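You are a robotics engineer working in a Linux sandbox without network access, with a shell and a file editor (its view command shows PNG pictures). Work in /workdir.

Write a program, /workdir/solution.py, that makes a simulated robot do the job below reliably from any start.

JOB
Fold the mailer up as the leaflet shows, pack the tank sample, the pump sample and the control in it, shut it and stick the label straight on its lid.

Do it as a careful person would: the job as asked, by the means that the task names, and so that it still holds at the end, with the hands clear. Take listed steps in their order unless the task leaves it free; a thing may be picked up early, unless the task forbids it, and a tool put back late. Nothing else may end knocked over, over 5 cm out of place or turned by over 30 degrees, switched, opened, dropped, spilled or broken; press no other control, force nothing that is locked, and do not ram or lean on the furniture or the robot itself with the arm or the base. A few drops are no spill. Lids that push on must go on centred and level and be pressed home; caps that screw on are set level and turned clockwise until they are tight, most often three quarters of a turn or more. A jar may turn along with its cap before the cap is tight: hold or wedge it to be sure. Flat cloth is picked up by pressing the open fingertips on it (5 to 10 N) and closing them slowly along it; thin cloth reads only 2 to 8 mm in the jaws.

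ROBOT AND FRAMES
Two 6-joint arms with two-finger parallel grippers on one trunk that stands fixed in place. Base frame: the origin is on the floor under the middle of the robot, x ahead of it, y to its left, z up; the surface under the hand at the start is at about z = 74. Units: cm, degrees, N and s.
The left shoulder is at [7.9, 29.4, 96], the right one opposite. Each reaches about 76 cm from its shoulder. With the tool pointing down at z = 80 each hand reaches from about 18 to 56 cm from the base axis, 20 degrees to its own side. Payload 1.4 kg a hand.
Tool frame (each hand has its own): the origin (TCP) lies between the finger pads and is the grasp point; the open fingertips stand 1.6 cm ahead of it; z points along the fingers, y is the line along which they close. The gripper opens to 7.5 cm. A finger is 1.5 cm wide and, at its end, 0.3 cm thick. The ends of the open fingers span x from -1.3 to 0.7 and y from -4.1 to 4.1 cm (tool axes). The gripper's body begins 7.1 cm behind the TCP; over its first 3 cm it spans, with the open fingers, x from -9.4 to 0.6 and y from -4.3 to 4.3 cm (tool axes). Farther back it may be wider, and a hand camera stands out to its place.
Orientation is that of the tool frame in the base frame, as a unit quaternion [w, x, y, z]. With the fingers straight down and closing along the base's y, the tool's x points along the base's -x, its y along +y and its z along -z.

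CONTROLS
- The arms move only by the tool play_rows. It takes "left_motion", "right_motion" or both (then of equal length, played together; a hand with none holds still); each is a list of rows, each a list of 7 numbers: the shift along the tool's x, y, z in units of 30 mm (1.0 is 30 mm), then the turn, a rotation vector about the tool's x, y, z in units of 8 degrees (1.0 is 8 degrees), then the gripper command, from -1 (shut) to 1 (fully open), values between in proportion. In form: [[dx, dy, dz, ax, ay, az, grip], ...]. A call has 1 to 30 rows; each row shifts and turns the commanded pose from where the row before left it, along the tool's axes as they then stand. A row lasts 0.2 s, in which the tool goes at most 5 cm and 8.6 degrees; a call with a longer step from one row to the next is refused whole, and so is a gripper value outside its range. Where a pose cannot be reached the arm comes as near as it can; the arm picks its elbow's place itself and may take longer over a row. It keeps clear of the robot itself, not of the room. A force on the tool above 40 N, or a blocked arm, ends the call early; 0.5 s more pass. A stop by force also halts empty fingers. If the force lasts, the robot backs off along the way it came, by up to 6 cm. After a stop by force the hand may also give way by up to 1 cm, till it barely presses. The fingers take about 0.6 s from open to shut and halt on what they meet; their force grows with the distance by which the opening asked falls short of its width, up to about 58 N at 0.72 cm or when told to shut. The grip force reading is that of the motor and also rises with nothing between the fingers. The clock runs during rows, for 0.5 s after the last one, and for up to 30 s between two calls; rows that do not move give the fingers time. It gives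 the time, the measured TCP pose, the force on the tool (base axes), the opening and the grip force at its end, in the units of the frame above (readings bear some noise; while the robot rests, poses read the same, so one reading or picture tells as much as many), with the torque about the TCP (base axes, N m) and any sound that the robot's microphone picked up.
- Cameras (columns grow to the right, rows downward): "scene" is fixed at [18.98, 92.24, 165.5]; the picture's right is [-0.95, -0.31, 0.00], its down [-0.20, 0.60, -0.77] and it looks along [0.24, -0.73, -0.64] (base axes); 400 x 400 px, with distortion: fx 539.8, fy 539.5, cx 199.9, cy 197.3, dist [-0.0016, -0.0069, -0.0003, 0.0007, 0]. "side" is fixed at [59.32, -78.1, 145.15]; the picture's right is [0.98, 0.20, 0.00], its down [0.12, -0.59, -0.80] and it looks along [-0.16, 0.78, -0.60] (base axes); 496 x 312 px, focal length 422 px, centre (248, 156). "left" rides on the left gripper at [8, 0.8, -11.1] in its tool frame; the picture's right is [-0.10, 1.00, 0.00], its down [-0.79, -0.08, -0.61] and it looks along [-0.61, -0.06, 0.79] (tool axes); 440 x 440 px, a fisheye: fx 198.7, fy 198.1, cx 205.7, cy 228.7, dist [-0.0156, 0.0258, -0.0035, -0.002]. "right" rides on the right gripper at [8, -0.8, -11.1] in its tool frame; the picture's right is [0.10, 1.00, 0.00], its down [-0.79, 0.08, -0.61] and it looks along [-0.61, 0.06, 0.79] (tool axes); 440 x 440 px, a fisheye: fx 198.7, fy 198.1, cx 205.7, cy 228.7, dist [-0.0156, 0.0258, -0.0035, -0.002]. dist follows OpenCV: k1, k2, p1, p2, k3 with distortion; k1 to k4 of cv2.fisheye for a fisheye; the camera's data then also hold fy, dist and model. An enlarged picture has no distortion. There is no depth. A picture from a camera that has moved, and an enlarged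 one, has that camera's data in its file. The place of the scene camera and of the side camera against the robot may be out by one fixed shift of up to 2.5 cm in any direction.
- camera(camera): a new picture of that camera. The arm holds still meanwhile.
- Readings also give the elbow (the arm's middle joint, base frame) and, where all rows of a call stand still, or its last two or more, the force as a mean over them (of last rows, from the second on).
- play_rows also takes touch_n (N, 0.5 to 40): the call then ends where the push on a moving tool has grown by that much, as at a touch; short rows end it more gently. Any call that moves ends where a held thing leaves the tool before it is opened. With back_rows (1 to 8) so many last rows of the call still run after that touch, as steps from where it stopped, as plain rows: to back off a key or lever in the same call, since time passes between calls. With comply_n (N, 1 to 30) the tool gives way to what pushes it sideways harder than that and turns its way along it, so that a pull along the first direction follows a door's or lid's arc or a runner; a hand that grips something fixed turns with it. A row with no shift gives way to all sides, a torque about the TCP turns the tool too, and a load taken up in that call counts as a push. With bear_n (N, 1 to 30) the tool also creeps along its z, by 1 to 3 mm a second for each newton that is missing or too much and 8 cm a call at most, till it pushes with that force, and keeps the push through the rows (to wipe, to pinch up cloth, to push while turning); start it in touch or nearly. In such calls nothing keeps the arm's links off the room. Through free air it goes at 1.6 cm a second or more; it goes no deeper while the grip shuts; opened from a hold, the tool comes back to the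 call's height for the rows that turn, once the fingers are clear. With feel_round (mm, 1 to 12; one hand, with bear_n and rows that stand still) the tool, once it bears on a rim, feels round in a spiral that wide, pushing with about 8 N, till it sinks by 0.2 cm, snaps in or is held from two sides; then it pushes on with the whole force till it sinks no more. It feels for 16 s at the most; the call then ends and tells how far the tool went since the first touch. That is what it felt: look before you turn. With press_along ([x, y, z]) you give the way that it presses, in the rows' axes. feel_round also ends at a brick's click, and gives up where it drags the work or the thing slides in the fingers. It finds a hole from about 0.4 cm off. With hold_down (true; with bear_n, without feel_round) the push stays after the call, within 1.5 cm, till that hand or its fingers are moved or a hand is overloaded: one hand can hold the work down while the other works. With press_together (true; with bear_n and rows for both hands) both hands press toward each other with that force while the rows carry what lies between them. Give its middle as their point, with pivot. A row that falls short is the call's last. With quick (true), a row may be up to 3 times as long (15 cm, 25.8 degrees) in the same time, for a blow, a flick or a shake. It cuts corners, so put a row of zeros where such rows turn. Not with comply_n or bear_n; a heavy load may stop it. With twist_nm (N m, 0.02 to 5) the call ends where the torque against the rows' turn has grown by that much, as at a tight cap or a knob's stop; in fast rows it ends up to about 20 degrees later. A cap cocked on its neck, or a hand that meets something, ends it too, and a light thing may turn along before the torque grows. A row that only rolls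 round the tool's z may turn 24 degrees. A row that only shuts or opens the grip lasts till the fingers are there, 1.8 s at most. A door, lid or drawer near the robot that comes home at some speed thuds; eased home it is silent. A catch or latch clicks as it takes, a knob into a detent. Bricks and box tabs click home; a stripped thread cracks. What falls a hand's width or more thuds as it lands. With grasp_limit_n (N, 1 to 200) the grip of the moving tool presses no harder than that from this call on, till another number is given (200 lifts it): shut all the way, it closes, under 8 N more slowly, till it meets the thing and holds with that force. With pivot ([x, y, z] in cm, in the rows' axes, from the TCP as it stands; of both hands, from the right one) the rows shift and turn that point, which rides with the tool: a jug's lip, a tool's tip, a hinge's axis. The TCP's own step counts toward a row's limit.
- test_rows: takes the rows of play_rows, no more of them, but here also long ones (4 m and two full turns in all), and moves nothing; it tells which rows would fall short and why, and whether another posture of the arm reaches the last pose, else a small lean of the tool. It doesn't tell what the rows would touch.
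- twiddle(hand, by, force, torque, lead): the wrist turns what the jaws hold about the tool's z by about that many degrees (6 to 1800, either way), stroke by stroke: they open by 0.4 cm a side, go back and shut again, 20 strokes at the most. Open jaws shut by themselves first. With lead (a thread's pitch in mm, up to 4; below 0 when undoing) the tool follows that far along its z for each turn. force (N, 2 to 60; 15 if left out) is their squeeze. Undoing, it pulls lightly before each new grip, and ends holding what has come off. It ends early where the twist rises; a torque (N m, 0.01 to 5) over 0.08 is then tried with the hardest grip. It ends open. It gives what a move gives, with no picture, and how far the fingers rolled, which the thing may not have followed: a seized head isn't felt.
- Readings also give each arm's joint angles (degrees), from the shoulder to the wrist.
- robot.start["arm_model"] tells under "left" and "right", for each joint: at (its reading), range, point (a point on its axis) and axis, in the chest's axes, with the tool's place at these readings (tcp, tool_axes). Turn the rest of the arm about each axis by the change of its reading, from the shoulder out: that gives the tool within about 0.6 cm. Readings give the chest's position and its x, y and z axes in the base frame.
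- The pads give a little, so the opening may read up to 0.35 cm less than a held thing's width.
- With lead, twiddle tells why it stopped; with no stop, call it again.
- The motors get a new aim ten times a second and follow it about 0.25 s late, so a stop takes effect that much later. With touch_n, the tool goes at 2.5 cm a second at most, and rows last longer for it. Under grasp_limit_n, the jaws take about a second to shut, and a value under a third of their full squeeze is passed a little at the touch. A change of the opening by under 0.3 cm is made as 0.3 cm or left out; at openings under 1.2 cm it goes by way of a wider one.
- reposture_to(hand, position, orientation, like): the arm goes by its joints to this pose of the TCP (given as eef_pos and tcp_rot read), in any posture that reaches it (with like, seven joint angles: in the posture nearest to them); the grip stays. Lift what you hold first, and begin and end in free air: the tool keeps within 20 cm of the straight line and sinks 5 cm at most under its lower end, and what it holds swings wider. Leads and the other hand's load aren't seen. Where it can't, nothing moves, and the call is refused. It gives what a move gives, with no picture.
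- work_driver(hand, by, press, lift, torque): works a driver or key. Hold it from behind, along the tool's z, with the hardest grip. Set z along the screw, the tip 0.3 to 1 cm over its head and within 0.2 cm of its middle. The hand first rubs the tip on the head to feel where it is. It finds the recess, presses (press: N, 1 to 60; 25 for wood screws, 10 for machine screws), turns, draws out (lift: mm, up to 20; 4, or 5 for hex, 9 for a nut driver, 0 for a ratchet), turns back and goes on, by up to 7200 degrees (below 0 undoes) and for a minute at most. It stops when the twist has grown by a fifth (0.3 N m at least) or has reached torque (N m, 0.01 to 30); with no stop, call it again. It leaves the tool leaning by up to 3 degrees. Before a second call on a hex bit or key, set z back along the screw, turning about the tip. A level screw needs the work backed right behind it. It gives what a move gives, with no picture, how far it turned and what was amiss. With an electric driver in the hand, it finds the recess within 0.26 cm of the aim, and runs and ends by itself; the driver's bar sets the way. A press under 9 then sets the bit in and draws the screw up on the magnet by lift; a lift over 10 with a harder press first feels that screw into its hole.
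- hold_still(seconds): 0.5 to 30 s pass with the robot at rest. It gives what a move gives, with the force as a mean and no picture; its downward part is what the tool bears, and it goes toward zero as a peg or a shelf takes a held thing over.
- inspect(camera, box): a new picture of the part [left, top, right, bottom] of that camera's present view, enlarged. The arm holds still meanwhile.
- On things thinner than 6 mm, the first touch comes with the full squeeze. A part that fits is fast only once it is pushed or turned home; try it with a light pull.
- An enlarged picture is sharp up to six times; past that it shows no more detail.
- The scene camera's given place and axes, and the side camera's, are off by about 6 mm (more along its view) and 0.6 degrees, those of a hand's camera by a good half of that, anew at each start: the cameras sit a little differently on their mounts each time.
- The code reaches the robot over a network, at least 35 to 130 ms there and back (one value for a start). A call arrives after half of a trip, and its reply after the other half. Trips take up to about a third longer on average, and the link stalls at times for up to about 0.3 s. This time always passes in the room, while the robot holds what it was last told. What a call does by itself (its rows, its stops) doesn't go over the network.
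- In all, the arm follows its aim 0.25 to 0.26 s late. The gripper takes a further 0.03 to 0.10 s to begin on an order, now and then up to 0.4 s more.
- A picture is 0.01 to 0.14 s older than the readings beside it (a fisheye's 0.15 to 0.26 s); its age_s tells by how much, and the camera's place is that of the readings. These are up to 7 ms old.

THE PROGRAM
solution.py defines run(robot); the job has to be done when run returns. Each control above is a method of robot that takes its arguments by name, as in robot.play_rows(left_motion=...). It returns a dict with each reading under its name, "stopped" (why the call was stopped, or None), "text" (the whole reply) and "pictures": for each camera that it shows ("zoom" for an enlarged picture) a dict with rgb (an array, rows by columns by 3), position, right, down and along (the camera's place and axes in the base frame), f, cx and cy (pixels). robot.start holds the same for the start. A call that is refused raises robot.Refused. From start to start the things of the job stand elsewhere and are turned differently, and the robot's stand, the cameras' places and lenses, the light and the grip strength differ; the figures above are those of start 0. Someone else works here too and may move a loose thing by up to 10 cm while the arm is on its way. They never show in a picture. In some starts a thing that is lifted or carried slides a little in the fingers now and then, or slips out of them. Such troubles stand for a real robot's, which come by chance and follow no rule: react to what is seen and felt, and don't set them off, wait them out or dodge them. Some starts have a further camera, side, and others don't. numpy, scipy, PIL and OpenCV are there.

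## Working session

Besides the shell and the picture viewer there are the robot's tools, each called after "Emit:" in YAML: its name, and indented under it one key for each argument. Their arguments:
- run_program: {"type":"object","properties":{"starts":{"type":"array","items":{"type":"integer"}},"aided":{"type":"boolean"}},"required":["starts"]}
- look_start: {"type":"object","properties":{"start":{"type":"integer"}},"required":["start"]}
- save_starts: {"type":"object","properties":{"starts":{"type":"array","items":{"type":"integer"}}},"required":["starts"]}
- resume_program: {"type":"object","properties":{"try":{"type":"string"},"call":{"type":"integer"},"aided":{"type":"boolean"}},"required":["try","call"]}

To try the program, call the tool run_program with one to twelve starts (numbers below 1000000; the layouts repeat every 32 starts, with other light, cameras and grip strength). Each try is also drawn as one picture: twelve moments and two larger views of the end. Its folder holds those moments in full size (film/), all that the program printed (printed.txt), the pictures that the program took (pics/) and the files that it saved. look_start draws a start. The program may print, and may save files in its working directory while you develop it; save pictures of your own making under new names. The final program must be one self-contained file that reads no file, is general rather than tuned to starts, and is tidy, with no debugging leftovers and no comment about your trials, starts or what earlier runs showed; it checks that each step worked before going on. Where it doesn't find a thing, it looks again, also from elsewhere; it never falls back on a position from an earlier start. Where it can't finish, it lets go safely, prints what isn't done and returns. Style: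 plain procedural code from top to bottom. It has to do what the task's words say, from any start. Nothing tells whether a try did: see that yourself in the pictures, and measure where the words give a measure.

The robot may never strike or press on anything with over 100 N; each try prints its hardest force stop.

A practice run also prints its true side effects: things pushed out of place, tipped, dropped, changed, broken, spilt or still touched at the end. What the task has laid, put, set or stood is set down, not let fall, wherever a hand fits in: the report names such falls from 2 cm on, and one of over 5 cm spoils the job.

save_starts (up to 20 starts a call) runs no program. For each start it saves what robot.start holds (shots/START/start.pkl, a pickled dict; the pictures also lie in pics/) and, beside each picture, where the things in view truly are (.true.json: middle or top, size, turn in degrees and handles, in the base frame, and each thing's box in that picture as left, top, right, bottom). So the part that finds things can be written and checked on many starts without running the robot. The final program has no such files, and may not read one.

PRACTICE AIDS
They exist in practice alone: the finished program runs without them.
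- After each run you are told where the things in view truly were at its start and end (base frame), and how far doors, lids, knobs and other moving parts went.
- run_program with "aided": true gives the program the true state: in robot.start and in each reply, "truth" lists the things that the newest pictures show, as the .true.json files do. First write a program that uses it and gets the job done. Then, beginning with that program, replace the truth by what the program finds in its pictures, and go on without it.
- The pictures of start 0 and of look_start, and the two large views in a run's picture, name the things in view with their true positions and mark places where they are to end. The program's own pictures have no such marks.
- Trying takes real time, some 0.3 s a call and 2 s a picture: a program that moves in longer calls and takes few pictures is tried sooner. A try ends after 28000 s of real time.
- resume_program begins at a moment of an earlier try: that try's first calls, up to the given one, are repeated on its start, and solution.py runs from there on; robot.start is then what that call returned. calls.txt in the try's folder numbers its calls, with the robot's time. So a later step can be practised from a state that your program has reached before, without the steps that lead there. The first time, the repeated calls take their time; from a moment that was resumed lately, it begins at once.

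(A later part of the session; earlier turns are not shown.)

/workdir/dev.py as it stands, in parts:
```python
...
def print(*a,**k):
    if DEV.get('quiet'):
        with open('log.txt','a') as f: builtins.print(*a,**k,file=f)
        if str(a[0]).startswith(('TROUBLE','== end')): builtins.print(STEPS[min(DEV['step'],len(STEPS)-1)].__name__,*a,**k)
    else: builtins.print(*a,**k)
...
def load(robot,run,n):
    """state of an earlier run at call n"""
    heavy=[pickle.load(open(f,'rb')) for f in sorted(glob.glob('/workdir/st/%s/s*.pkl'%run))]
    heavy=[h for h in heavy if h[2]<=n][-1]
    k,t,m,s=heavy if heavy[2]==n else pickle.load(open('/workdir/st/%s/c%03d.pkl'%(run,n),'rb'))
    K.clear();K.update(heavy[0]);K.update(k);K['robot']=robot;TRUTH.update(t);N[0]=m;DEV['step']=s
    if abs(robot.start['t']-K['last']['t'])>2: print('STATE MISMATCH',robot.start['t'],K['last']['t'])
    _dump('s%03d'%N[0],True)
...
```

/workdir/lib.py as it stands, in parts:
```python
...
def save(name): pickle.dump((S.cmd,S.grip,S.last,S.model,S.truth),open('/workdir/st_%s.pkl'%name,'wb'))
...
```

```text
truly, at the end (base frame, cm): mailer middle [40.7, -1.3, 74.1], turned -89.0 degrees; tank sample middle [39.5, -5.5, 76.0], turned -139.0 degrees; mailer inside top [41.1, -1.3, 74.3], turned -89.0 degrees; pump sample middle [39.8, -1.3, 76.0], turned 32.0 degrees; control middle [39.8, 3.1, 76.0], turned 116.0 degrees; label middle [40.8, -3.4, 79.9], turned -90.0 degrees; white lead middle [33.4, 54.0, 74.2]; white plug middle [45.4, 51.8, 74.6], turned -90.0 degrees; white plug middle [45.4, 56.2, 74.6], turned -90.0 degrees; red lead middle [33.4, 66.0, 74.2]; red plug middle [45.4, 63.8, 74.6], turned -90.0 degrees; mailer left wall top middle [40.6, 7.2, 80.0], turned to 85.8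 degrees (shut 90.0, open 0.0); mailer left front ear middle [37.6, 7.1, 76.9], turned to 89.4 degrees (shut 90.0, open 0.0); mailer left outer wall middle [40.6, 7.5, 77.1], turned to 89.5 degrees (shut 90.0, open 0.0); red plug middle [45.4, 68.2, 74.6], turned -90.0 degrees; mailer left inner wall middle [40.6, 6.8, 77.2], turned to 93.5 degrees (shut 90.0, open 0.0)
truly, parts that move: mailer front wall turns from 90 (shut) to 0 (open) degrees: 0 at the start, 0 to 149.5 on the way, 89.3 at the end; mailer right front ear turns from 90 (shut) to 0 (open) degrees: -0 at the start, -31.8 to 145.9 on the way, 89.4 at the end; mailer right outer wall turns from 90 (shut) to 0 (open) degrees: -0 at the start, -0.1 to 90.5 on the way, 89.5 at the end; mailer right wall top turns from 90 (shut) to 0 (open) degrees: -0 at the start, -0 to 98.2 on the way, 92.3 at the end; mailer back wall turns from 90 (shut) to 0 (open) degrees: -0 at the start, -1.3 to 129.2 on the way, 91.1 at the end; mailer right back ear turns from 90 (shut) to 0 (open) degrees: 0 at the start, 0 to 137.6 on the way, 89.4 at the end; mailer left inner wall turns from 90 (shut) to 0 (open) degrees: -0 at the start, -0.1 to 98.7 on the way, 93.5 at the end; mailer right inner wall turns from 90 (shut) to 0 (open) degrees: -0 at the start, -0.1 to 98.9 on the way, 87 at the end
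The label is 0.2 cm from its place and turned by 1 degrees.

start 280: the program ran to its end; ended at 891 s after 560 calls; force stops 0; side effects: none; picture: runs/126_start280/film.png
truly, at the start (base frame, cm): mailer middle [37.2, 8.5, 74.1], turned -88.0 degrees; tank sample middle [55.7, 29.7, 75.7], turned -5.0 degrees; mailer inside top [37.6, 8.5, 74.3], turned -88.0 degrees; pump sample middle [49.2, 33.8, 75.7], turned 179.0 degrees; control middle [42.7, 42.5, 75.7], turned -21.0 degrees; label middle [51.9, -17.9, 81.5], turned -122.0 degrees; mailer right front ear middle [29.7, -2.4, 74.1], turned to -0.0 degrees (shut 90.0, open 0.0); mailer right outer wall middle [37.6, -3.2, 74.1], turned to -0.0 degrees (shut 90.0, open 0.0); mailer right wall top middle [37.7, -6.4, 74.1], turned to -0.0 degrees (shut 90.0, open 0.0); mailer right inner wall middle [37.8, -9.6, 74.1], turned to -0.0 degrees (shut 90.0, open 0.0); mailer front wall middle [29.2, 8.3, 74.1], turned to 0.0 degrees (shut 90.0, open 0.0); mailer left inner wall middle [36.7, 26.7, 74.1], turned to -0.0 degrees (shut 90.0, open 0.0); mailer left wall top middle [36.8, 23.5, 74.1], turned to -0.0 degrees (shut 90.0, open 0.0); mailer right back ear middle [45.5, -2.0, 74.1], turned to 0.0 degrees (shut 90.0, open 0.0); mailer left outer wall middle [36.9, 20.3, 74.1], turned to -0.0 degrees (shut 90.0, open 0.0); mailer left front ear middle [29.0, 19.0, 74.1], turned to -0.0 degrees (shut 90.0, open 0.0)
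truly, at the end (base frame, cm): mailer middle [41.1, -1.6, 74.1], turned -91.0 degrees; tank sample middle [40.4, -6.4, 76.0], turned -86.0 degrees; mailer inside top [41.5, -1.6, 74.3], turned -91.0 degrees; pump sample middle [40.4, -2.2, 76.0], turned 97.0 degrees; control middle [40.8, 2.1, 76.0], turned -101.0 degrees; label middle [41.5, -3.3, 79.9], turned -91.0 degrees; white lead middle [38.4, 54.0, 74.2]; white plug middle [50.4, 51.8, 74.6], turned -90.0 degrees; white plug middle [50.4, 56.2, 74.6], turned -90.0 degrees; red lead middle [38.4, 66.0, 74.2]; mailer left wall top middle [41.3, 7.0, 80.0], turned to 87.5 degrees (shut 90.0, open 0.0); mailer left front ear middle [38.3, 7.0, 76.9], turned to 89.4 degrees (shut 90.0, open 0.0); red plug middle [50.4, 63.8, 74.6], turned -90.0 degrees; mailer left outer wall middle [41.3, 7.3, 77.1], turned to 89.5 degrees (shut 90.0, open 0.0); mailer left inner wall middle [41.3, 6.6, 77.2], turned to 91.8 degrees (shut 90.0, open 0.0); mailer left lid wing middle [41.4, 5.6, 77.7], turned to 103.2 degrees (shut 90.0, open 0.0)
truly, parts that move: mailer right front ear turns from 90 (shut) to 0 (open) degrees: -0 at the start, -23.2 to 145.3 on the way, 89.4 at the end; mailer right outer wall turns from 90 (shut) to 0 (open) degrees: -0 at the start, -0 to 90.5 on the way, 89.5 at the end; mailer right wall top turns from 90 (shut) to 0 (open) degrees: -0 at the start, -0.2 to 95.8 on the way, 87.6 at the end; mailer right inner wall turns from 90 (shut) to 0 (open) degrees: -0 at the start, -0.1 to 109.3 on the way, 91.7 at the end; mailer front wall turns from 90 (shut) to 0 (open) degrees: 0 at the start, 0 to 146.6 on the way, 89.3 at the end; mailer left inner wall turns from 90 (shut) to 0 (open)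 degrees: -0 at the start, -0 to 100.1 on the way, 91.8 at the end; mailer left wall top turns from 90 (shut) to 0 (open) degrees: -0 at the start, -0 to 98.5 on the way, 87.5 at the end; mailer right back ear turns from 90 (shut) to 0 (open) degrees: 0 at the start, 0 to 143.1 on the way, 89.4 at the end
The label is 0.3 cm from its place and turned by 0 degrees.

start 282: the program ran to its end; ended at 907 s after 580 calls; force stops 0; side effects: none; picture: runs/126_start282/film.png
truly, at the start (base frame, cm): mailer middle [47.8, 8.7, 74.1], turned -168.0 degrees; tank sample middle [47.5, 24.6, 75.7], turned 4.0 degrees; mailer inside top [47.9, 8.4, 74.3], turned -168.0 degrees; pump sample middle [55.1, 28.9, 75.7], turned 8.0 degrees; control middle [65.4, 23.1, 75.7], turned 149.0 degrees; label middle [47.7, -32.6, 81.5], turned -70.0 degrees; mailer right front ear middle [35.6, 14.2, 74.1], turned to -0.0 degrees (shut 90.0, open 0.0); mailer right inner wall middle [30.1, 4.9, 74.1], turned to -0.0 degrees (shut 90.0, open 0.0); mailer right wall top middle [33.2, 5.5, 74.1], turned to -0.0 degrees (shut 90.0, open 0.0); mailer right back ear middle [39.0, -1.3, 74.1], turned to 0.0 degrees (shut 90.0, open 0.0); mailer right outer wall middle [36.3, 6.2, 74.1], turned to -0.0 degrees (shut 90.0, open 0.0); mailer front wall middle [46.1, 16.6, 74.1], turned to 0.0 degrees (shut 90.0, open 0.0); mailer right lid wing middle [41.6, -9.0, 74.1], turned to 0.0 degrees (shut 90.0, open 0.0); mailer back wall middle [49.5, 0.9, 74.1], turned to -0.0 degrees (shut 90.0, open 0.0); mailer lid middle [51.2, -6.8, 74.1], turned to -0.0 degrees (shut 90.0, open 0.0); mailer left front ear middle [56.6, 18.8, 74.1], turned to -0.0 degrees (shut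 90.0, open 0.0)
truly, at the end (base frame, cm): mailer middle [41.4, 0.0, 74.1], turned -84.0 degrees; tank sample middle [41.4, -4.7, 76.0], turned -71.0 degrees; mailer inside top [41.8, 0.0, 74.3], turned -84.0 degrees; pump sample middle [41.0, -0.1, 76.0], turned -63.0 degrees; control middle [40.6, 3.9, 76.0], turned 94.0 degrees; label middle [42.0, -2.1, 79.9], turned -85.0 degrees; white lead middle [38.4, 49.0, 74.2]; red lead middle [38.4, 61.0, 74.2]; white plug middle [50.4, 46.8, 74.6], turned -90.0 degrees; white plug middle [50.4, 51.2, 74.6], turned -90.0 degrees; red plug middle [50.4, 58.8, 74.6], turned -90.0 degrees; mailer left wall top middle [40.6, 8.5, 80.0], turned to 88.6 degrees (shut 90.0, open 0.0); mailer left front ear middle [37.6, 8.2, 76.9], turned to 89.4 degrees (shut 90.0, open 0.0); label feeder middle [51.8, -31.1, 77.7], turned -70.0 degrees; mailer left outer wall middle [40.5, 8.8, 77.1], turned to 89.5 degrees (shut 90.0, open 0.0); red plug middle [50.4, 63.2, 74.6], turned -90.0 degrees
truly, parts that move: mailer right front ear turns from 90 (shut) to 0 (open) degrees: -0 at the start, -12.8 to 145.8 on the way, 89.4 at the end; mailer right inner wall turns from 90 (shut) to 0 (open) degrees: -0 at the start, -0 to 114.2 on the way, 96.5 at the end; mailer right wall top turns from 90 (shut) to 0 (open) degrees: -0 at the start, -0 to 93.4 on the way, 82.8 at the end; mailer right back ear turns from 90 (shut) to 0 (open) degrees: 0 at the start, 0 to 143 on the way, 89.5 at the end; mailer right outer wall turns from 90 (shut) to 0 (open) degrees: -0 at the start, -0 to 90.9 on the way, 89.6 at the end; mailer front wall turns from 90 (shut) to 0 (open) degrees: 0 at the start, 0 to 142.6 on the way, 89.3 at the end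; mailer right lid wing turns from 90 (shut) to 0 (open) degrees: 0 at the start, 0 to 145.4 on the way, 89 at the end; mailer back wall turns from 90 (shut) to 0 (open) degrees: -0 at the start, -2 to 129.3 on the way, 91.1 at the end
The label is 0.4 cm from its place and turned by 1 degrees.

start 284: the program ran to its end; ended at 868 s after 529 calls; force stops 0; side effects: none; picture: runs/126_start284/film.png
truly, at the start (base frame, cm): mailer middle [36.2, 2.5, 74.1], turned -56.0 degrees; tank sample middle [27.9, 26.7, 75.7], turned 37.0 degrees; mailer inside top [36.5, 2.8, 74.3], turned -56.0 degrees; pump sample middle [45.9, 35.8, 75.7], turned -117.0 degrees; control middle [53.3, 38.5, 75.7], turned -63.0 degrees; label middle [42.7, -27.6, 81.5], turned -81.0 degrees; mailer front wall middle [29.5, -1.9, 74.1], turned to 0.0 degrees (shut 90.0, open 0.0); mailer right front ear middle [35.6, -10.8, 74.1], turned to -0.0 degrees (shut 90.0, open 0.0); mailer left front ear middle [23.7, 7.1, 74.1], turned to -0.0 degrees (shut 90.0, open 0.0); mailer left inner wall middle [26.1, 17.6, 74.1], turned to -0.0 degrees (shut 90.0, open 0.0); mailer left back ear middle [36.8, 15.9, 74.1], turned to 0.0 degrees (shut 90.0, open 0.0); mailer left wall top middle [27.9, 15.0, 74.1], turned to -0.0 degrees (shut 90.0, open 0.0); mailer right outer wall middle [42.7, -7.2, 74.1], turned to -0.0 degrees (shut 90.0, open 0.0); mailer left outer wall middle [29.7, 12.3, 74.1], turned to -0.0 degrees (shut 90.0, open 0.0); mailer left lid wing middle [44.0, 19.6, 74.1], turned to 0.0 degrees (shut 90.0, open 0.0); mailer right wall top middle [44.5, -9.9, 74.1], turned to -0.0 degrees (shut 90.0, open 0.0)
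truly, at the end (base frame, cm): mailer middle [41.0, -1.7, 74.1], turned -95.0 degrees; tank sample middle [39.8, -5.9, 76.0], turned -127.0 degrees; mailer inside top [41.4, -1.8, 74.3], turned -95.0 degrees; pump sample middle [40.3, -1.9, 76.0], turned 157.0 degrees; control middle [40.6, 2.4, 76.0], turned -142.0 degrees; label middle [41.1, -3.1, 79.9], turned -96.0 degrees; white lead middle [33.4, 54.0, 74.2]; red lead middle [33.4, 66.0, 74.2]; white plug middle [45.4, 51.8, 74.6], turned -90.0 degrees; white plug middle [45.4, 56.2, 74.6], turned -90.0 degrees; red plug middle [45.4, 63.8, 74.6], turned -90.0 degrees; red plug middle [45.4, 68.2, 74.6], turned -90.0 degrees
truly, parts that move: mailer front wall turns from 90 (shut) to 0 (open) degrees: 0 at the start, 0 to 150.1 on the way, 89.3 at the end; mailer right front ear turns from 90 (shut) to 0 (open) degrees: -0 at the start, -33.6 to 148.7 on the way, 89.4 at the end; mailer left front ear turns from 90 (shut) to 0 (open) degrees: -0 at the start, -33.6 to 147.6 on the way, 89.4 at the end; mailer left inner wall turns from 90 (shut) to 0 (open) degrees: -0 at the start, -0 to 100 on the way, 92.7 at the end; mailer left back ear turns from 90 (shut) to 0 (open) degrees: 0 at the start, -5.8 to 141.4 on the way, 89.4 at the end; mailer left wall top turns from 90 (shut) to 0 (open) degrees: -0 at the start, -0.1 to 98.6 on the way, 86.5 at the end; mailer right outer wall turns from 90 (shut) to 0 (open) degrees: -0 at the start, -0 to 90.5 on the way, 89.5 at the end; mailer left outer wall turns from 90 (shut) to 0 (open) degrees: -0 at the start, -0 to 90.4 on the way, 89.5 at the end
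The label is 0.5 cm from its place and turned by 1 degrees.

start 286: the program ran to its end; ended at 930 s after 598 calls; force stops 1, the hardest at 40 N; side effects: none; picture: runs/126_start286/film.png
truly, at the start (base frame, cm): mailer middle [47.2, 8.8, 74.1], turned -73.0 degrees; tank sample middle [47.7, 34.0, 75.7], turned -97.0 degrees; mailer inside top [47.6, 8.9, 74.3], turned -73.0 degrees; pump sample middle [66.3, 39.3, 75.7], turned -160.0 degrees; control middle [71.3, 28.2, 75.7], turned 30.0 degrees; label middle [61.9, -17.1, 81.5], turned -85.0 degrees; mailer right front ear middle [42.7, -3.8, 74.1], turned to -0.0 degrees (shut 90.0, open 0.0); mailer front wall middle [39.5, 6.5, 74.1], turned to 0.0 degrees (shut 90.0, open 0.0); white lead middle [48.4, 54.0, 74.2]; red lead middle [48.4, 66.0, 74.2]; mailer left front ear middle [36.6, 16.8, 74.1], turned to -0.0 degrees (shut 90.0, open 0.0); mailer right outer wall middle [50.6, -2.5, 74.1], turned to -0.0 degrees (shut 90.0, open 0.0); mailer right wall top middle [51.5, -5.6, 74.1], turned to -0.0 degrees (shut 90.0, open 0.0); mailer right inner wall middle [52.4, -8.6, 74.1], turned to -0.0 degrees (shut 90.0, open 0.0); mailer left outer wall middle [43.9, 20.0, 74.1], turned to -0.0 degrees (shut 90.0, open 0.0); mailer right back ear middle [57.9, 0.8, 74.1], turned to 0.0 degrees (shut 90.0, open 0.0)
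truly, at the end (base frame, cm): mailer middle [41.5, -3.8, 74.1], turned -92.0 degrees; tank sample middle [40.5, -8.1, 76.0], turned -178.0 degrees; mailer inside top [41.9, -3.8, 74.3], turned -92.0 degrees; pump sample middle [40.9, -4.3, 76.0], turned 118.0 degrees; control middle [40.9, 0.2, 76.0], turned -50.0 degrees; label middle [41.7, -5.4, 79.9], turned -92.0 degrees; white lead middle [48.4, 54.0, 74.2]; red lead middle [48.4, 66.0, 74.2]; mailer left wall top middle [41.8, 4.7, 80.0], turned to 83.8 degrees (shut 90.0, open 0.0); mailer left front ear middle [38.8, 4.8, 76.9], turned to 89.4 degrees (shut 90.0, open 0.0); white plug middle [60.4, 51.8, 74.6], turned -90.0 degrees; mailer left outer wall middle [41.8, 5.0, 77.1], turned to 89.5 degrees (shut 90.0, open 0.0); mailer left inner wall middle [41.7, 4.3, 77.2], turned to 95.4 degrees (shut 90.0, open 0.0); white plug middle [60.4, 56.2, 74.6], turned -90.0 degrees; mailer left lid wing middle [41.8, 3.4, 77.7], turned to 103.2 degrees (shut 90.0, open 0.0); mailer right wall top middle [41.2, -12.3, 80.0], turned to 83.7 degrees (shut 90.0, open 0.0)
truly, parts that move: mailer right front ear turns from 90 (shut) to 0 (open) degrees: -0 at the start, -14.2 to 143.9 on the way, 89.4 at the end; mailer front wall turns from 90 (shut) to 0 (open) degrees: 0 at the start, 0 to 143.3 on the way, 89.3 at the end; mailer left front ear turns from 90 (shut) to 0 (open) degrees: -0 at the start, -14.2 to 148.5 on the way, 89.4 at the end; mailer right outer wall turns from 90 (shut) to 0 (open) degrees: -0 at the start, -0 to 91 on the way, 89.5 at the end; mailer right wall top turns from 90 (shut) to 0 (open) degrees: -0 at the start, -0 to 91.7 on the way, 83.7 at the end; mailer right inner wall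 turns from 90 (shut) to 0 (open) degrees: -0 at the start, -0 to 102.8 on the way, 95.6 at the end; mailer left outer wall turns from 90 (shut) to 0 (open) degrees: -0 at the start, -0 to 90.4 on the way, 89.5 at the end; mailer right back ear turns from 90 (shut) to 0 (open) degrees: 0 at the start, 0 to 151.2 on the way, 89.5 at the end
pack jars: the left hand was stopped (stopped in row 7 (left hand): the force on the tool passed its limit at 40 N (the readings are from after the stop); the commanded pose is now the measured one)
The label is 0.2 cm from its place and turned by 1 degrees.

start 287: the program ran to its end; ended at 790 s after 539 calls; force stops 0; side effects: none; picture: runs/126_start287/film.png
truly, at the start (base frame, cm): mailer middle [46.7, 11.0, 74.1], turned -82.0 degrees; tank sample middle [50.8, 34.6, 75.7], turned -157.0 degrees; mailer inside top [47.1, 11.0, 74.3], turned -82.0 degrees; pump sample middle [44.8, 41.2, 75.7], turned 112.0 degrees; control middle [57.1, 46.4, 75.7], turned -44.0 degrees; label middle [62.7, -10.9, 81.5], turned -101.0 degrees; mailer right front ear middle [40.3, -0.7, 74.1], turned to -0.0 degrees (shut 90.0, open 0.0); mailer front wall middle [38.7, 9.9, 74.1], turned to 0.0 degrees (shut 90.0, open 0.0); mailer right outer wall middle [48.2, -0.7, 74.1], turned to -0.0 degrees (shut 90.0, open 0.0); mailer right wall top middle [48.7, -3.9, 74.1], turned to -0.0 degrees (shut 90.0, open 0.0); mailer right inner wall middle [49.1, -7.0, 74.1], turned to -0.0 degrees (shut 90.0, open 0.0); mailer left front ear middle [37.4, 20.5, 74.1], turned to -0.0 degrees (shut 90.0, open 0.0); white lead middle [48.4, 59.0, 74.2]; red lead middle [48.4, 71.0, 74.2]; mailer right back ear middle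 [55.9, 1.4, 74.1], turned to 0.0 degrees (shut 90.0, open 0.0); mailer left outer wall middle [45.1, 22.6, 74.1], turned to -0.0 degrees (shut 90.0, open 0.0)
truly, at the end (base frame, cm): mailer middle [41.1, -0.3, 74.1], turned -86.0 degrees; tank sample middle [41.1, -5.2, 76.0], turned 128.0 degrees; mailer inside top [41.5, -0.2, 74.3], turned -86.0 degrees; pump sample middle [40.6, -1.0, 76.0], turned 37.0 degrees; control middle [40.2, 3.5, 76.0], turned -118.0 degrees; label middle [41.4, -2.2, 79.9], turned -87.0 degrees; white lead middle [48.4, 59.0, 74.2]; mailer right wall top middle [41.7, -8.8, 79.9], turned to 91.1 degrees (shut 90.0, open 0.0); mailer right front ear middle [38.7, -9.0, 76.9], turned to 89.4 degrees (shut 90.0, open 0.0); mailer right outer wall middle [41.7, -9.1, 77.1], turned to 89.5 degrees (shut 90.0, open 0.0); mailer left wall top middle [40.5, 8.2, 80.0], turned to 86.6 degrees (shut 90.0, open 0.0); mailer right inner wall middle [41.6, -8.4, 77.1], turned to 88.2 degrees (shut 90.0, open 0.0); mailer right lid wing middle [41.7, -8.0, 77.6], turned to 88.9 degrees (shut 90.0, open 0.0); mailer left front ear middle [37.6, 8.0, 76.9], turned to 89.4 degrees (shut 90.0, open 0.0); mailer left outer wall middle [40.5, 8.6, 77.1], turned to 89.5 degrees (shut 90.0, open 0.0); mailer right back ear middle [44.5, -8.6, 76.9], turned to 89.4 degrees (shut 90.0, open 0.0)
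truly, parts that move: mailer right front ear turns from 90 (shut) to 0 (open) degrees: -0 at the start, -23.4 to 144.9 on the way, 89.4 at the end; mailer front wall turns from 90 (shut) to 0 (open) degrees: 0 at the start, 0 to 146.8 on the way, 89.3 at the end; mailer right outer wall turns from 90 (shut) to 0 (open) degrees: -0 at the start, -0 to 90.4 on the way, 89.5 at the end; mailer right wall top turns from 90 (shut) to 0 (open) degrees: -0 at the start, -0 to 93.8 on the way, 91.1 at the end; mailer right inner wall turns from 90 (shut) to 0 (open) degrees: -0 at the start, -0 to 100.9 on the way, 88.2 at the end; mailer left front ear turns from 90 (shut) to 0 (open) degrees: -0 at the start, -23.4 to 149.9 on the way, 89.4 at the end; mailer right back ear turns from 90 (shut) to 0 (open) degrees: 0 at the start, 0 to 143.9 on the way, 89.4 at the end; mailer left outer wall turns from 90 (shut) to 0 (open) degrees: -0 at the start, -0 to 90.4 on the way, 89.5 at the end
The label is 0.1 cm from its place and turned by 1 degrees.
```

```bash
cd /workdir; python3 - <<'E'
from PIL import Image, ImageDraw
import glob, json
S=[259,260,261,265,272,276,278,280,282,284,286,287]
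W=Image.new('RGB',(1600,1200))
for k,s in enumerate(S):
    z=sorted(glob.glob(f'runs/126_start{s}/pics/*_zoom.png'))[-4:]
    im=Image.open(z[-2]).convert('RGB')
    for f in z[::-1]:
        pos=json.load(open(f.replace('.png','.json'))).get('position')
        if pos and pos[1]>40:
            im=Image.open(f).convert('RGB');break
    w,h=im.size
    im=im.crop((int(w*.2),int(h*.2),int(w*.8),int(h*.8))).resize((400,400))
    ImageDraw.Draw(im).text((5,5),str(s),fill='yellow')
    W.paste(im,(400*(k%4),400*(k//4)))
W.save('ends126.png')
fs=sorted(glob.glob('runs/126_start265/pics/*.png'))
print(' '.join(f.split('/')[-1][:-4] for f in fs[-110:]))
E
grep -n -i "stop\|left the" runs/126_start265/calls.txt runs/126_start286/calls.txt | cut -c1-200 | head -20
```

```text
392_zoom 393_left 394_right 395_zoom 396_zoom 397_left 398_right 406_zoom 407_zoom 408_right 412_zoom 413_zoom 414_left 415_right 417_left 423_zoom 424_right 432_left 433_zoom 434_zoom 436_zoom 437_left 438_right 441_left 452_zoom 453_zoom 454_left 455_right 457_left 458_scene 459_side 461_left 466_zoom 467_right 475_left 476_zoom 477_zoom 479_zoom 480_left 481_right 483_left 489_zoom 490_right 498_left 499_zoom 500_zoom 502_zoom 503_left 504_right 506_left 507_scene 508_side 510_left 513_left 524_left 534_zoom 535_zoom 536_right 544_zoom 545_zoom 546_right 550_zoom 551_zoom 552_left 553_right 555_left 560_zoom 561_right 570_left 571_zoom 572_zoom 574_zoom 575_left 576_right 577_zoom 578_left 579_right 601_zoom 602_zoom 603_left 604_right 627_zoom 628_zoom 629_right 632_zoom 633_right 644_zoom 645_zoom 646_left 669_zoom 670_left 671_right 674_right 675_zoom 676_zoom 682_zoom 683_zoom 684_left 685_right 688_left 689_zoom 690_zoom 720_zoom 721_zoom 722_left 723_right 724_zoom 725_zoom 726_left 727_right
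```

View /workdir/ends126.png

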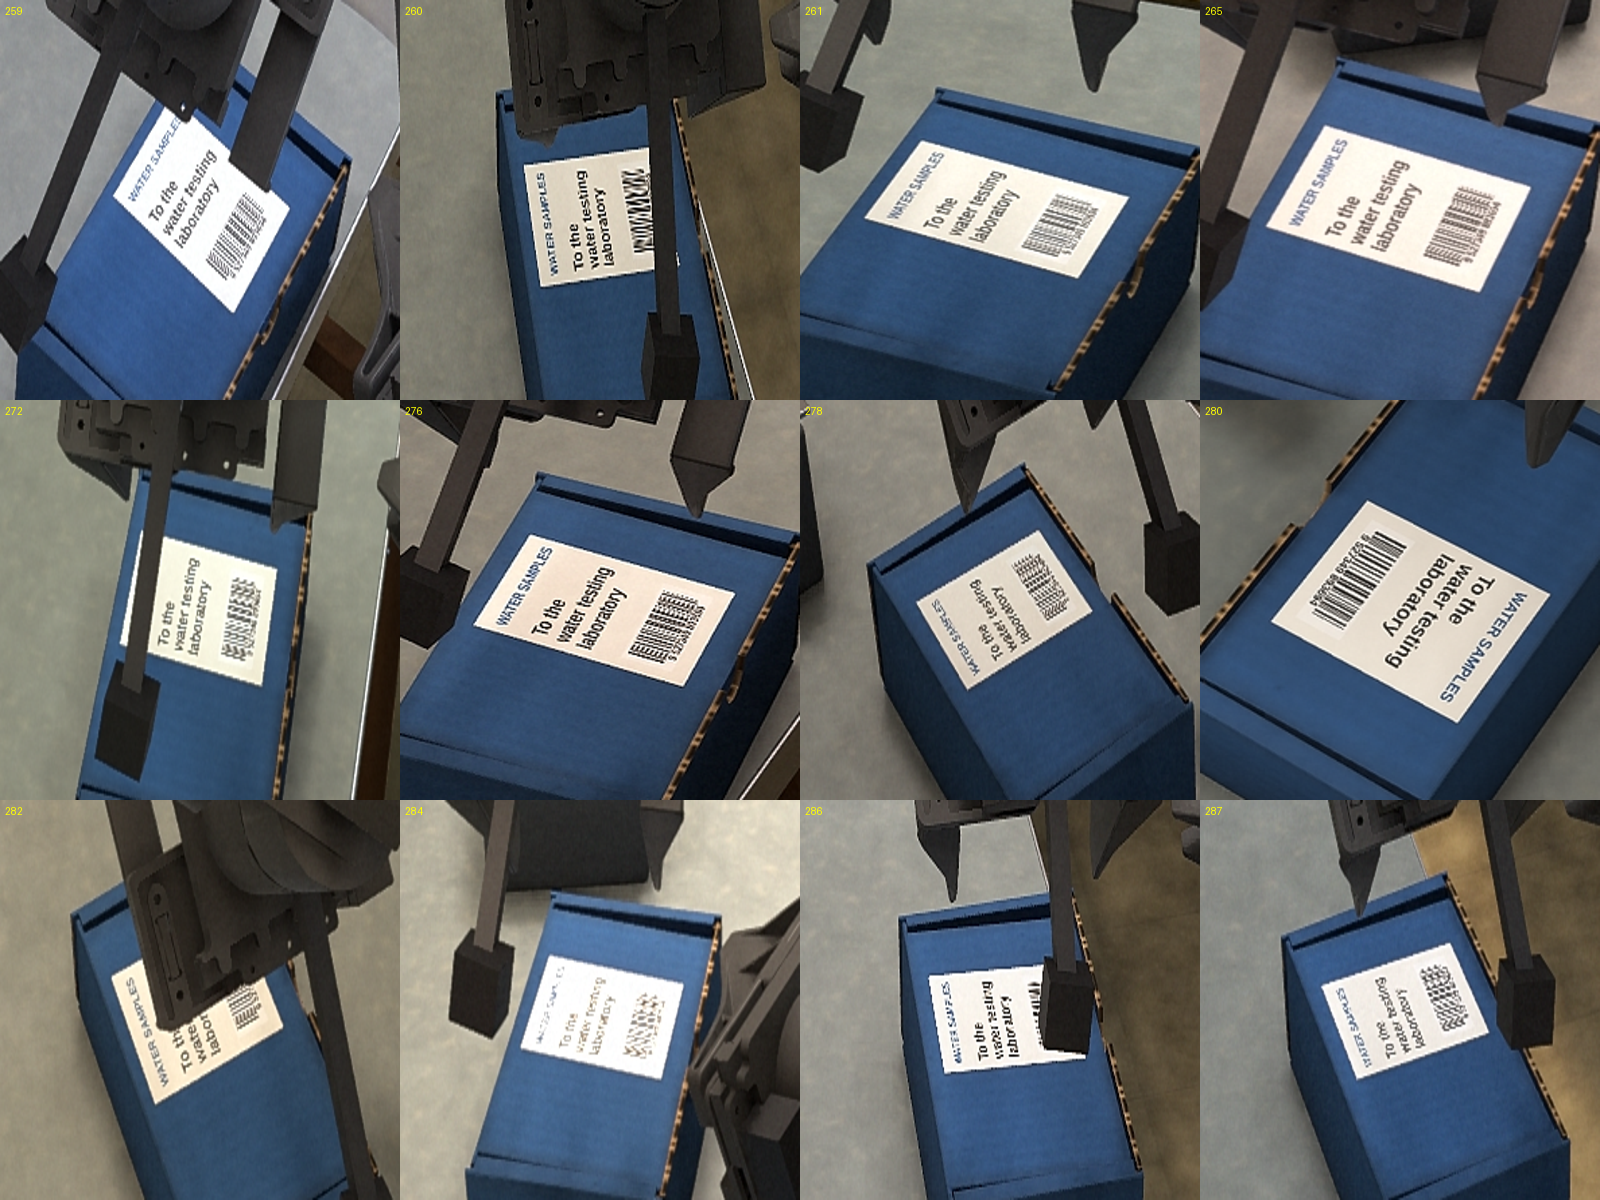

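View /workdir/runs/126_start265/film.png

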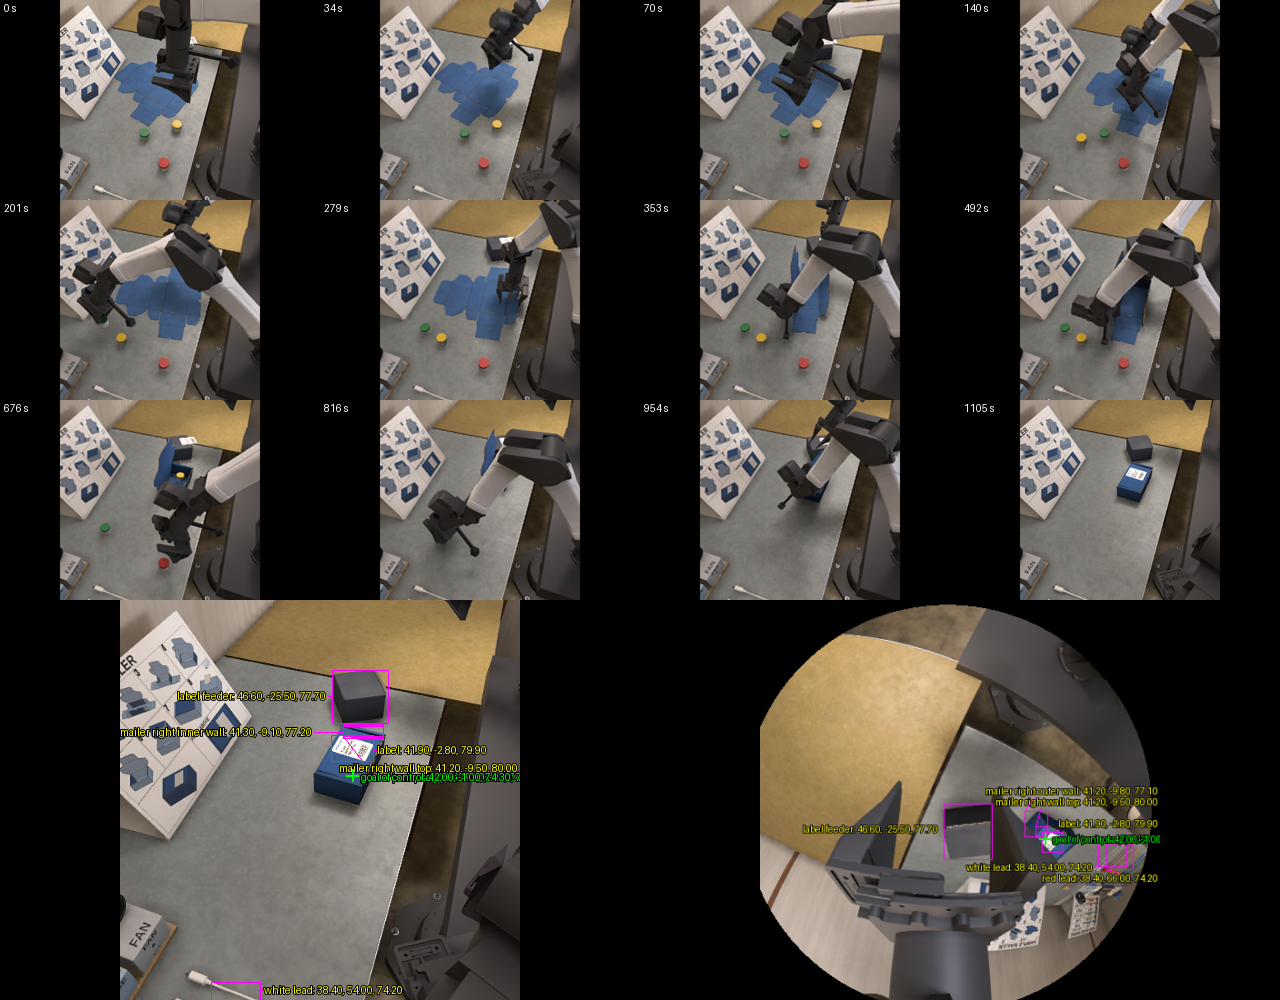

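```bash
cd /workdir; python3 - <<'E'
from PIL import Image, ImageDraw
W=Image.new('RGB',(1600,1200))
for k,n in enumerate(['507_scene','508_side','510_left','513_left','524_left','534_zoom','544_zoom','555_left','570_left','571_zoom','572_zoom','602_zoom']):
    im=Image.open(f'runs/126_start265/pics/{n}.png').convert('RGB')
    w,h=im.size
    if 'zoom' in n: im=im.crop((int(w*.2),int(h*.2),int(w*.8),int(h*.8)))
    im=im.resize((400,400)); ImageDraw.Draw(im).text((5,5),n,fill='yellow')
    W.paste(im,(400*(k%4),400*(k//4)))
W.save('slip265.png')
E
cmp solution.py runs/126_start265/solution.py && cmp solution.py runs/125_start245/solution.py && echo same file; grep -n "def pack_jars" -A48 solution.py
```

```text
same file
2480:def pack_jars():
2481-    K['folds'].update(front=90, back=90)
2482-    refit('left', others=[{'left wing': fold} for fold in (0, 45, 70, 95)], back=3)
2483-    if K['folds'].get('left wing', 0) > 30:
2484-        attempt(open_wing)
2485-        K['folds']['left wing'] = 0
2486-        refit('left', back=3)
2487-    for name in JARS:
2488-        for _ in range(3):
2489-            if name not in K['packed'] and name not in K['jars']:
2490-                search_jar(name)
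2491-            if name in K['jars'] and in_mailer(K['jars'][name]):
2492-                K['packed'].append(name)
2493-                del K['jars'][name]
2494-            if name not in K['packed']:
2495-                put_back(K['sites']['lid'])
2496-                pack_jar(name)
2497-        need(name in K['packed'], f'the {name} does not stay in the mailer')
2498-
2499-
2500-def fold_right_wing():
2501-    refit('left', back=3, lid=4)
2502-    put_back(K['sites']['lid'])
2503-    hold_lid('left')
2504-    crease_wing('right')
2505-    leave_lid('left')
2506-    refit('right', others=[{'right wing': fold} for fold in (0, 25, 50)], back=2, lid=4)
2507-    need(K['folds']['right wing'] > 80, 'the right wing does not stay folded')
2508-
2509-
2510-def lid_is_shut():
2511-    """Look whether the lid is shut, or how far it has sprung back."""
2512-    states = [{'lid': lid, 'tuck': 76, 'left wing': 95} for lid in (17, 30, 42, 54, 66)]
2513-    states += [{'lid': lid, 'tuck': tuck, 'left wing': wing} for lid in (0, 17) for tuck, wing in ((0, 0), (0, 95), (33, 95)) if K['again']]
2514-    refit('left', others=states, lid=5)
2515-    return K['folds']['lid'] > 84
2516-
2517-
2518-def shut_lid():
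2519-    if K['again'] and lid_is_shut():
2520-        return
2521-    if K['folds'].get('tuck', 0) < 50:
2522-        if K['again']:
2523-            refit('right', back=2, lid=4)
2524-        put_back(K['sites']['lid'])
2525-        hold_lid('right')
2526-        take_wing('left')
2527-        break_tuck('right')
2528-        refit('right', tuck=2)
```

View /workdir/slip265.png

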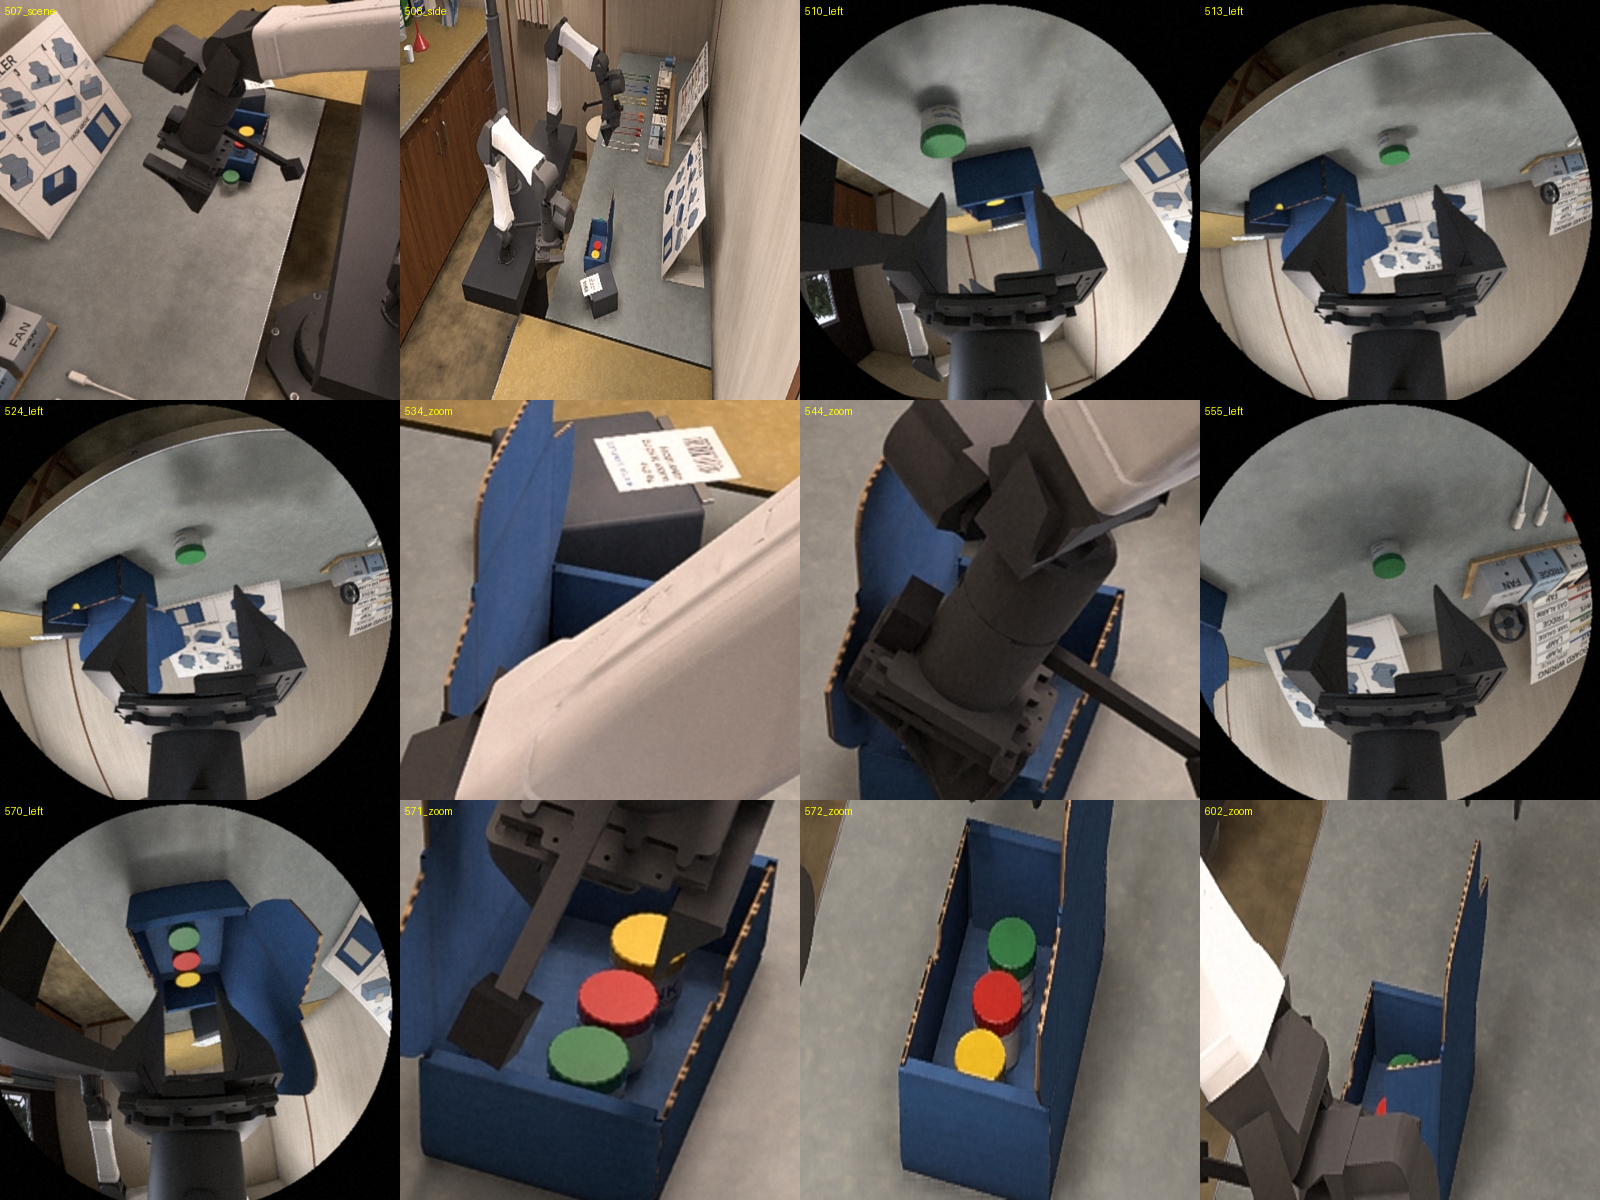

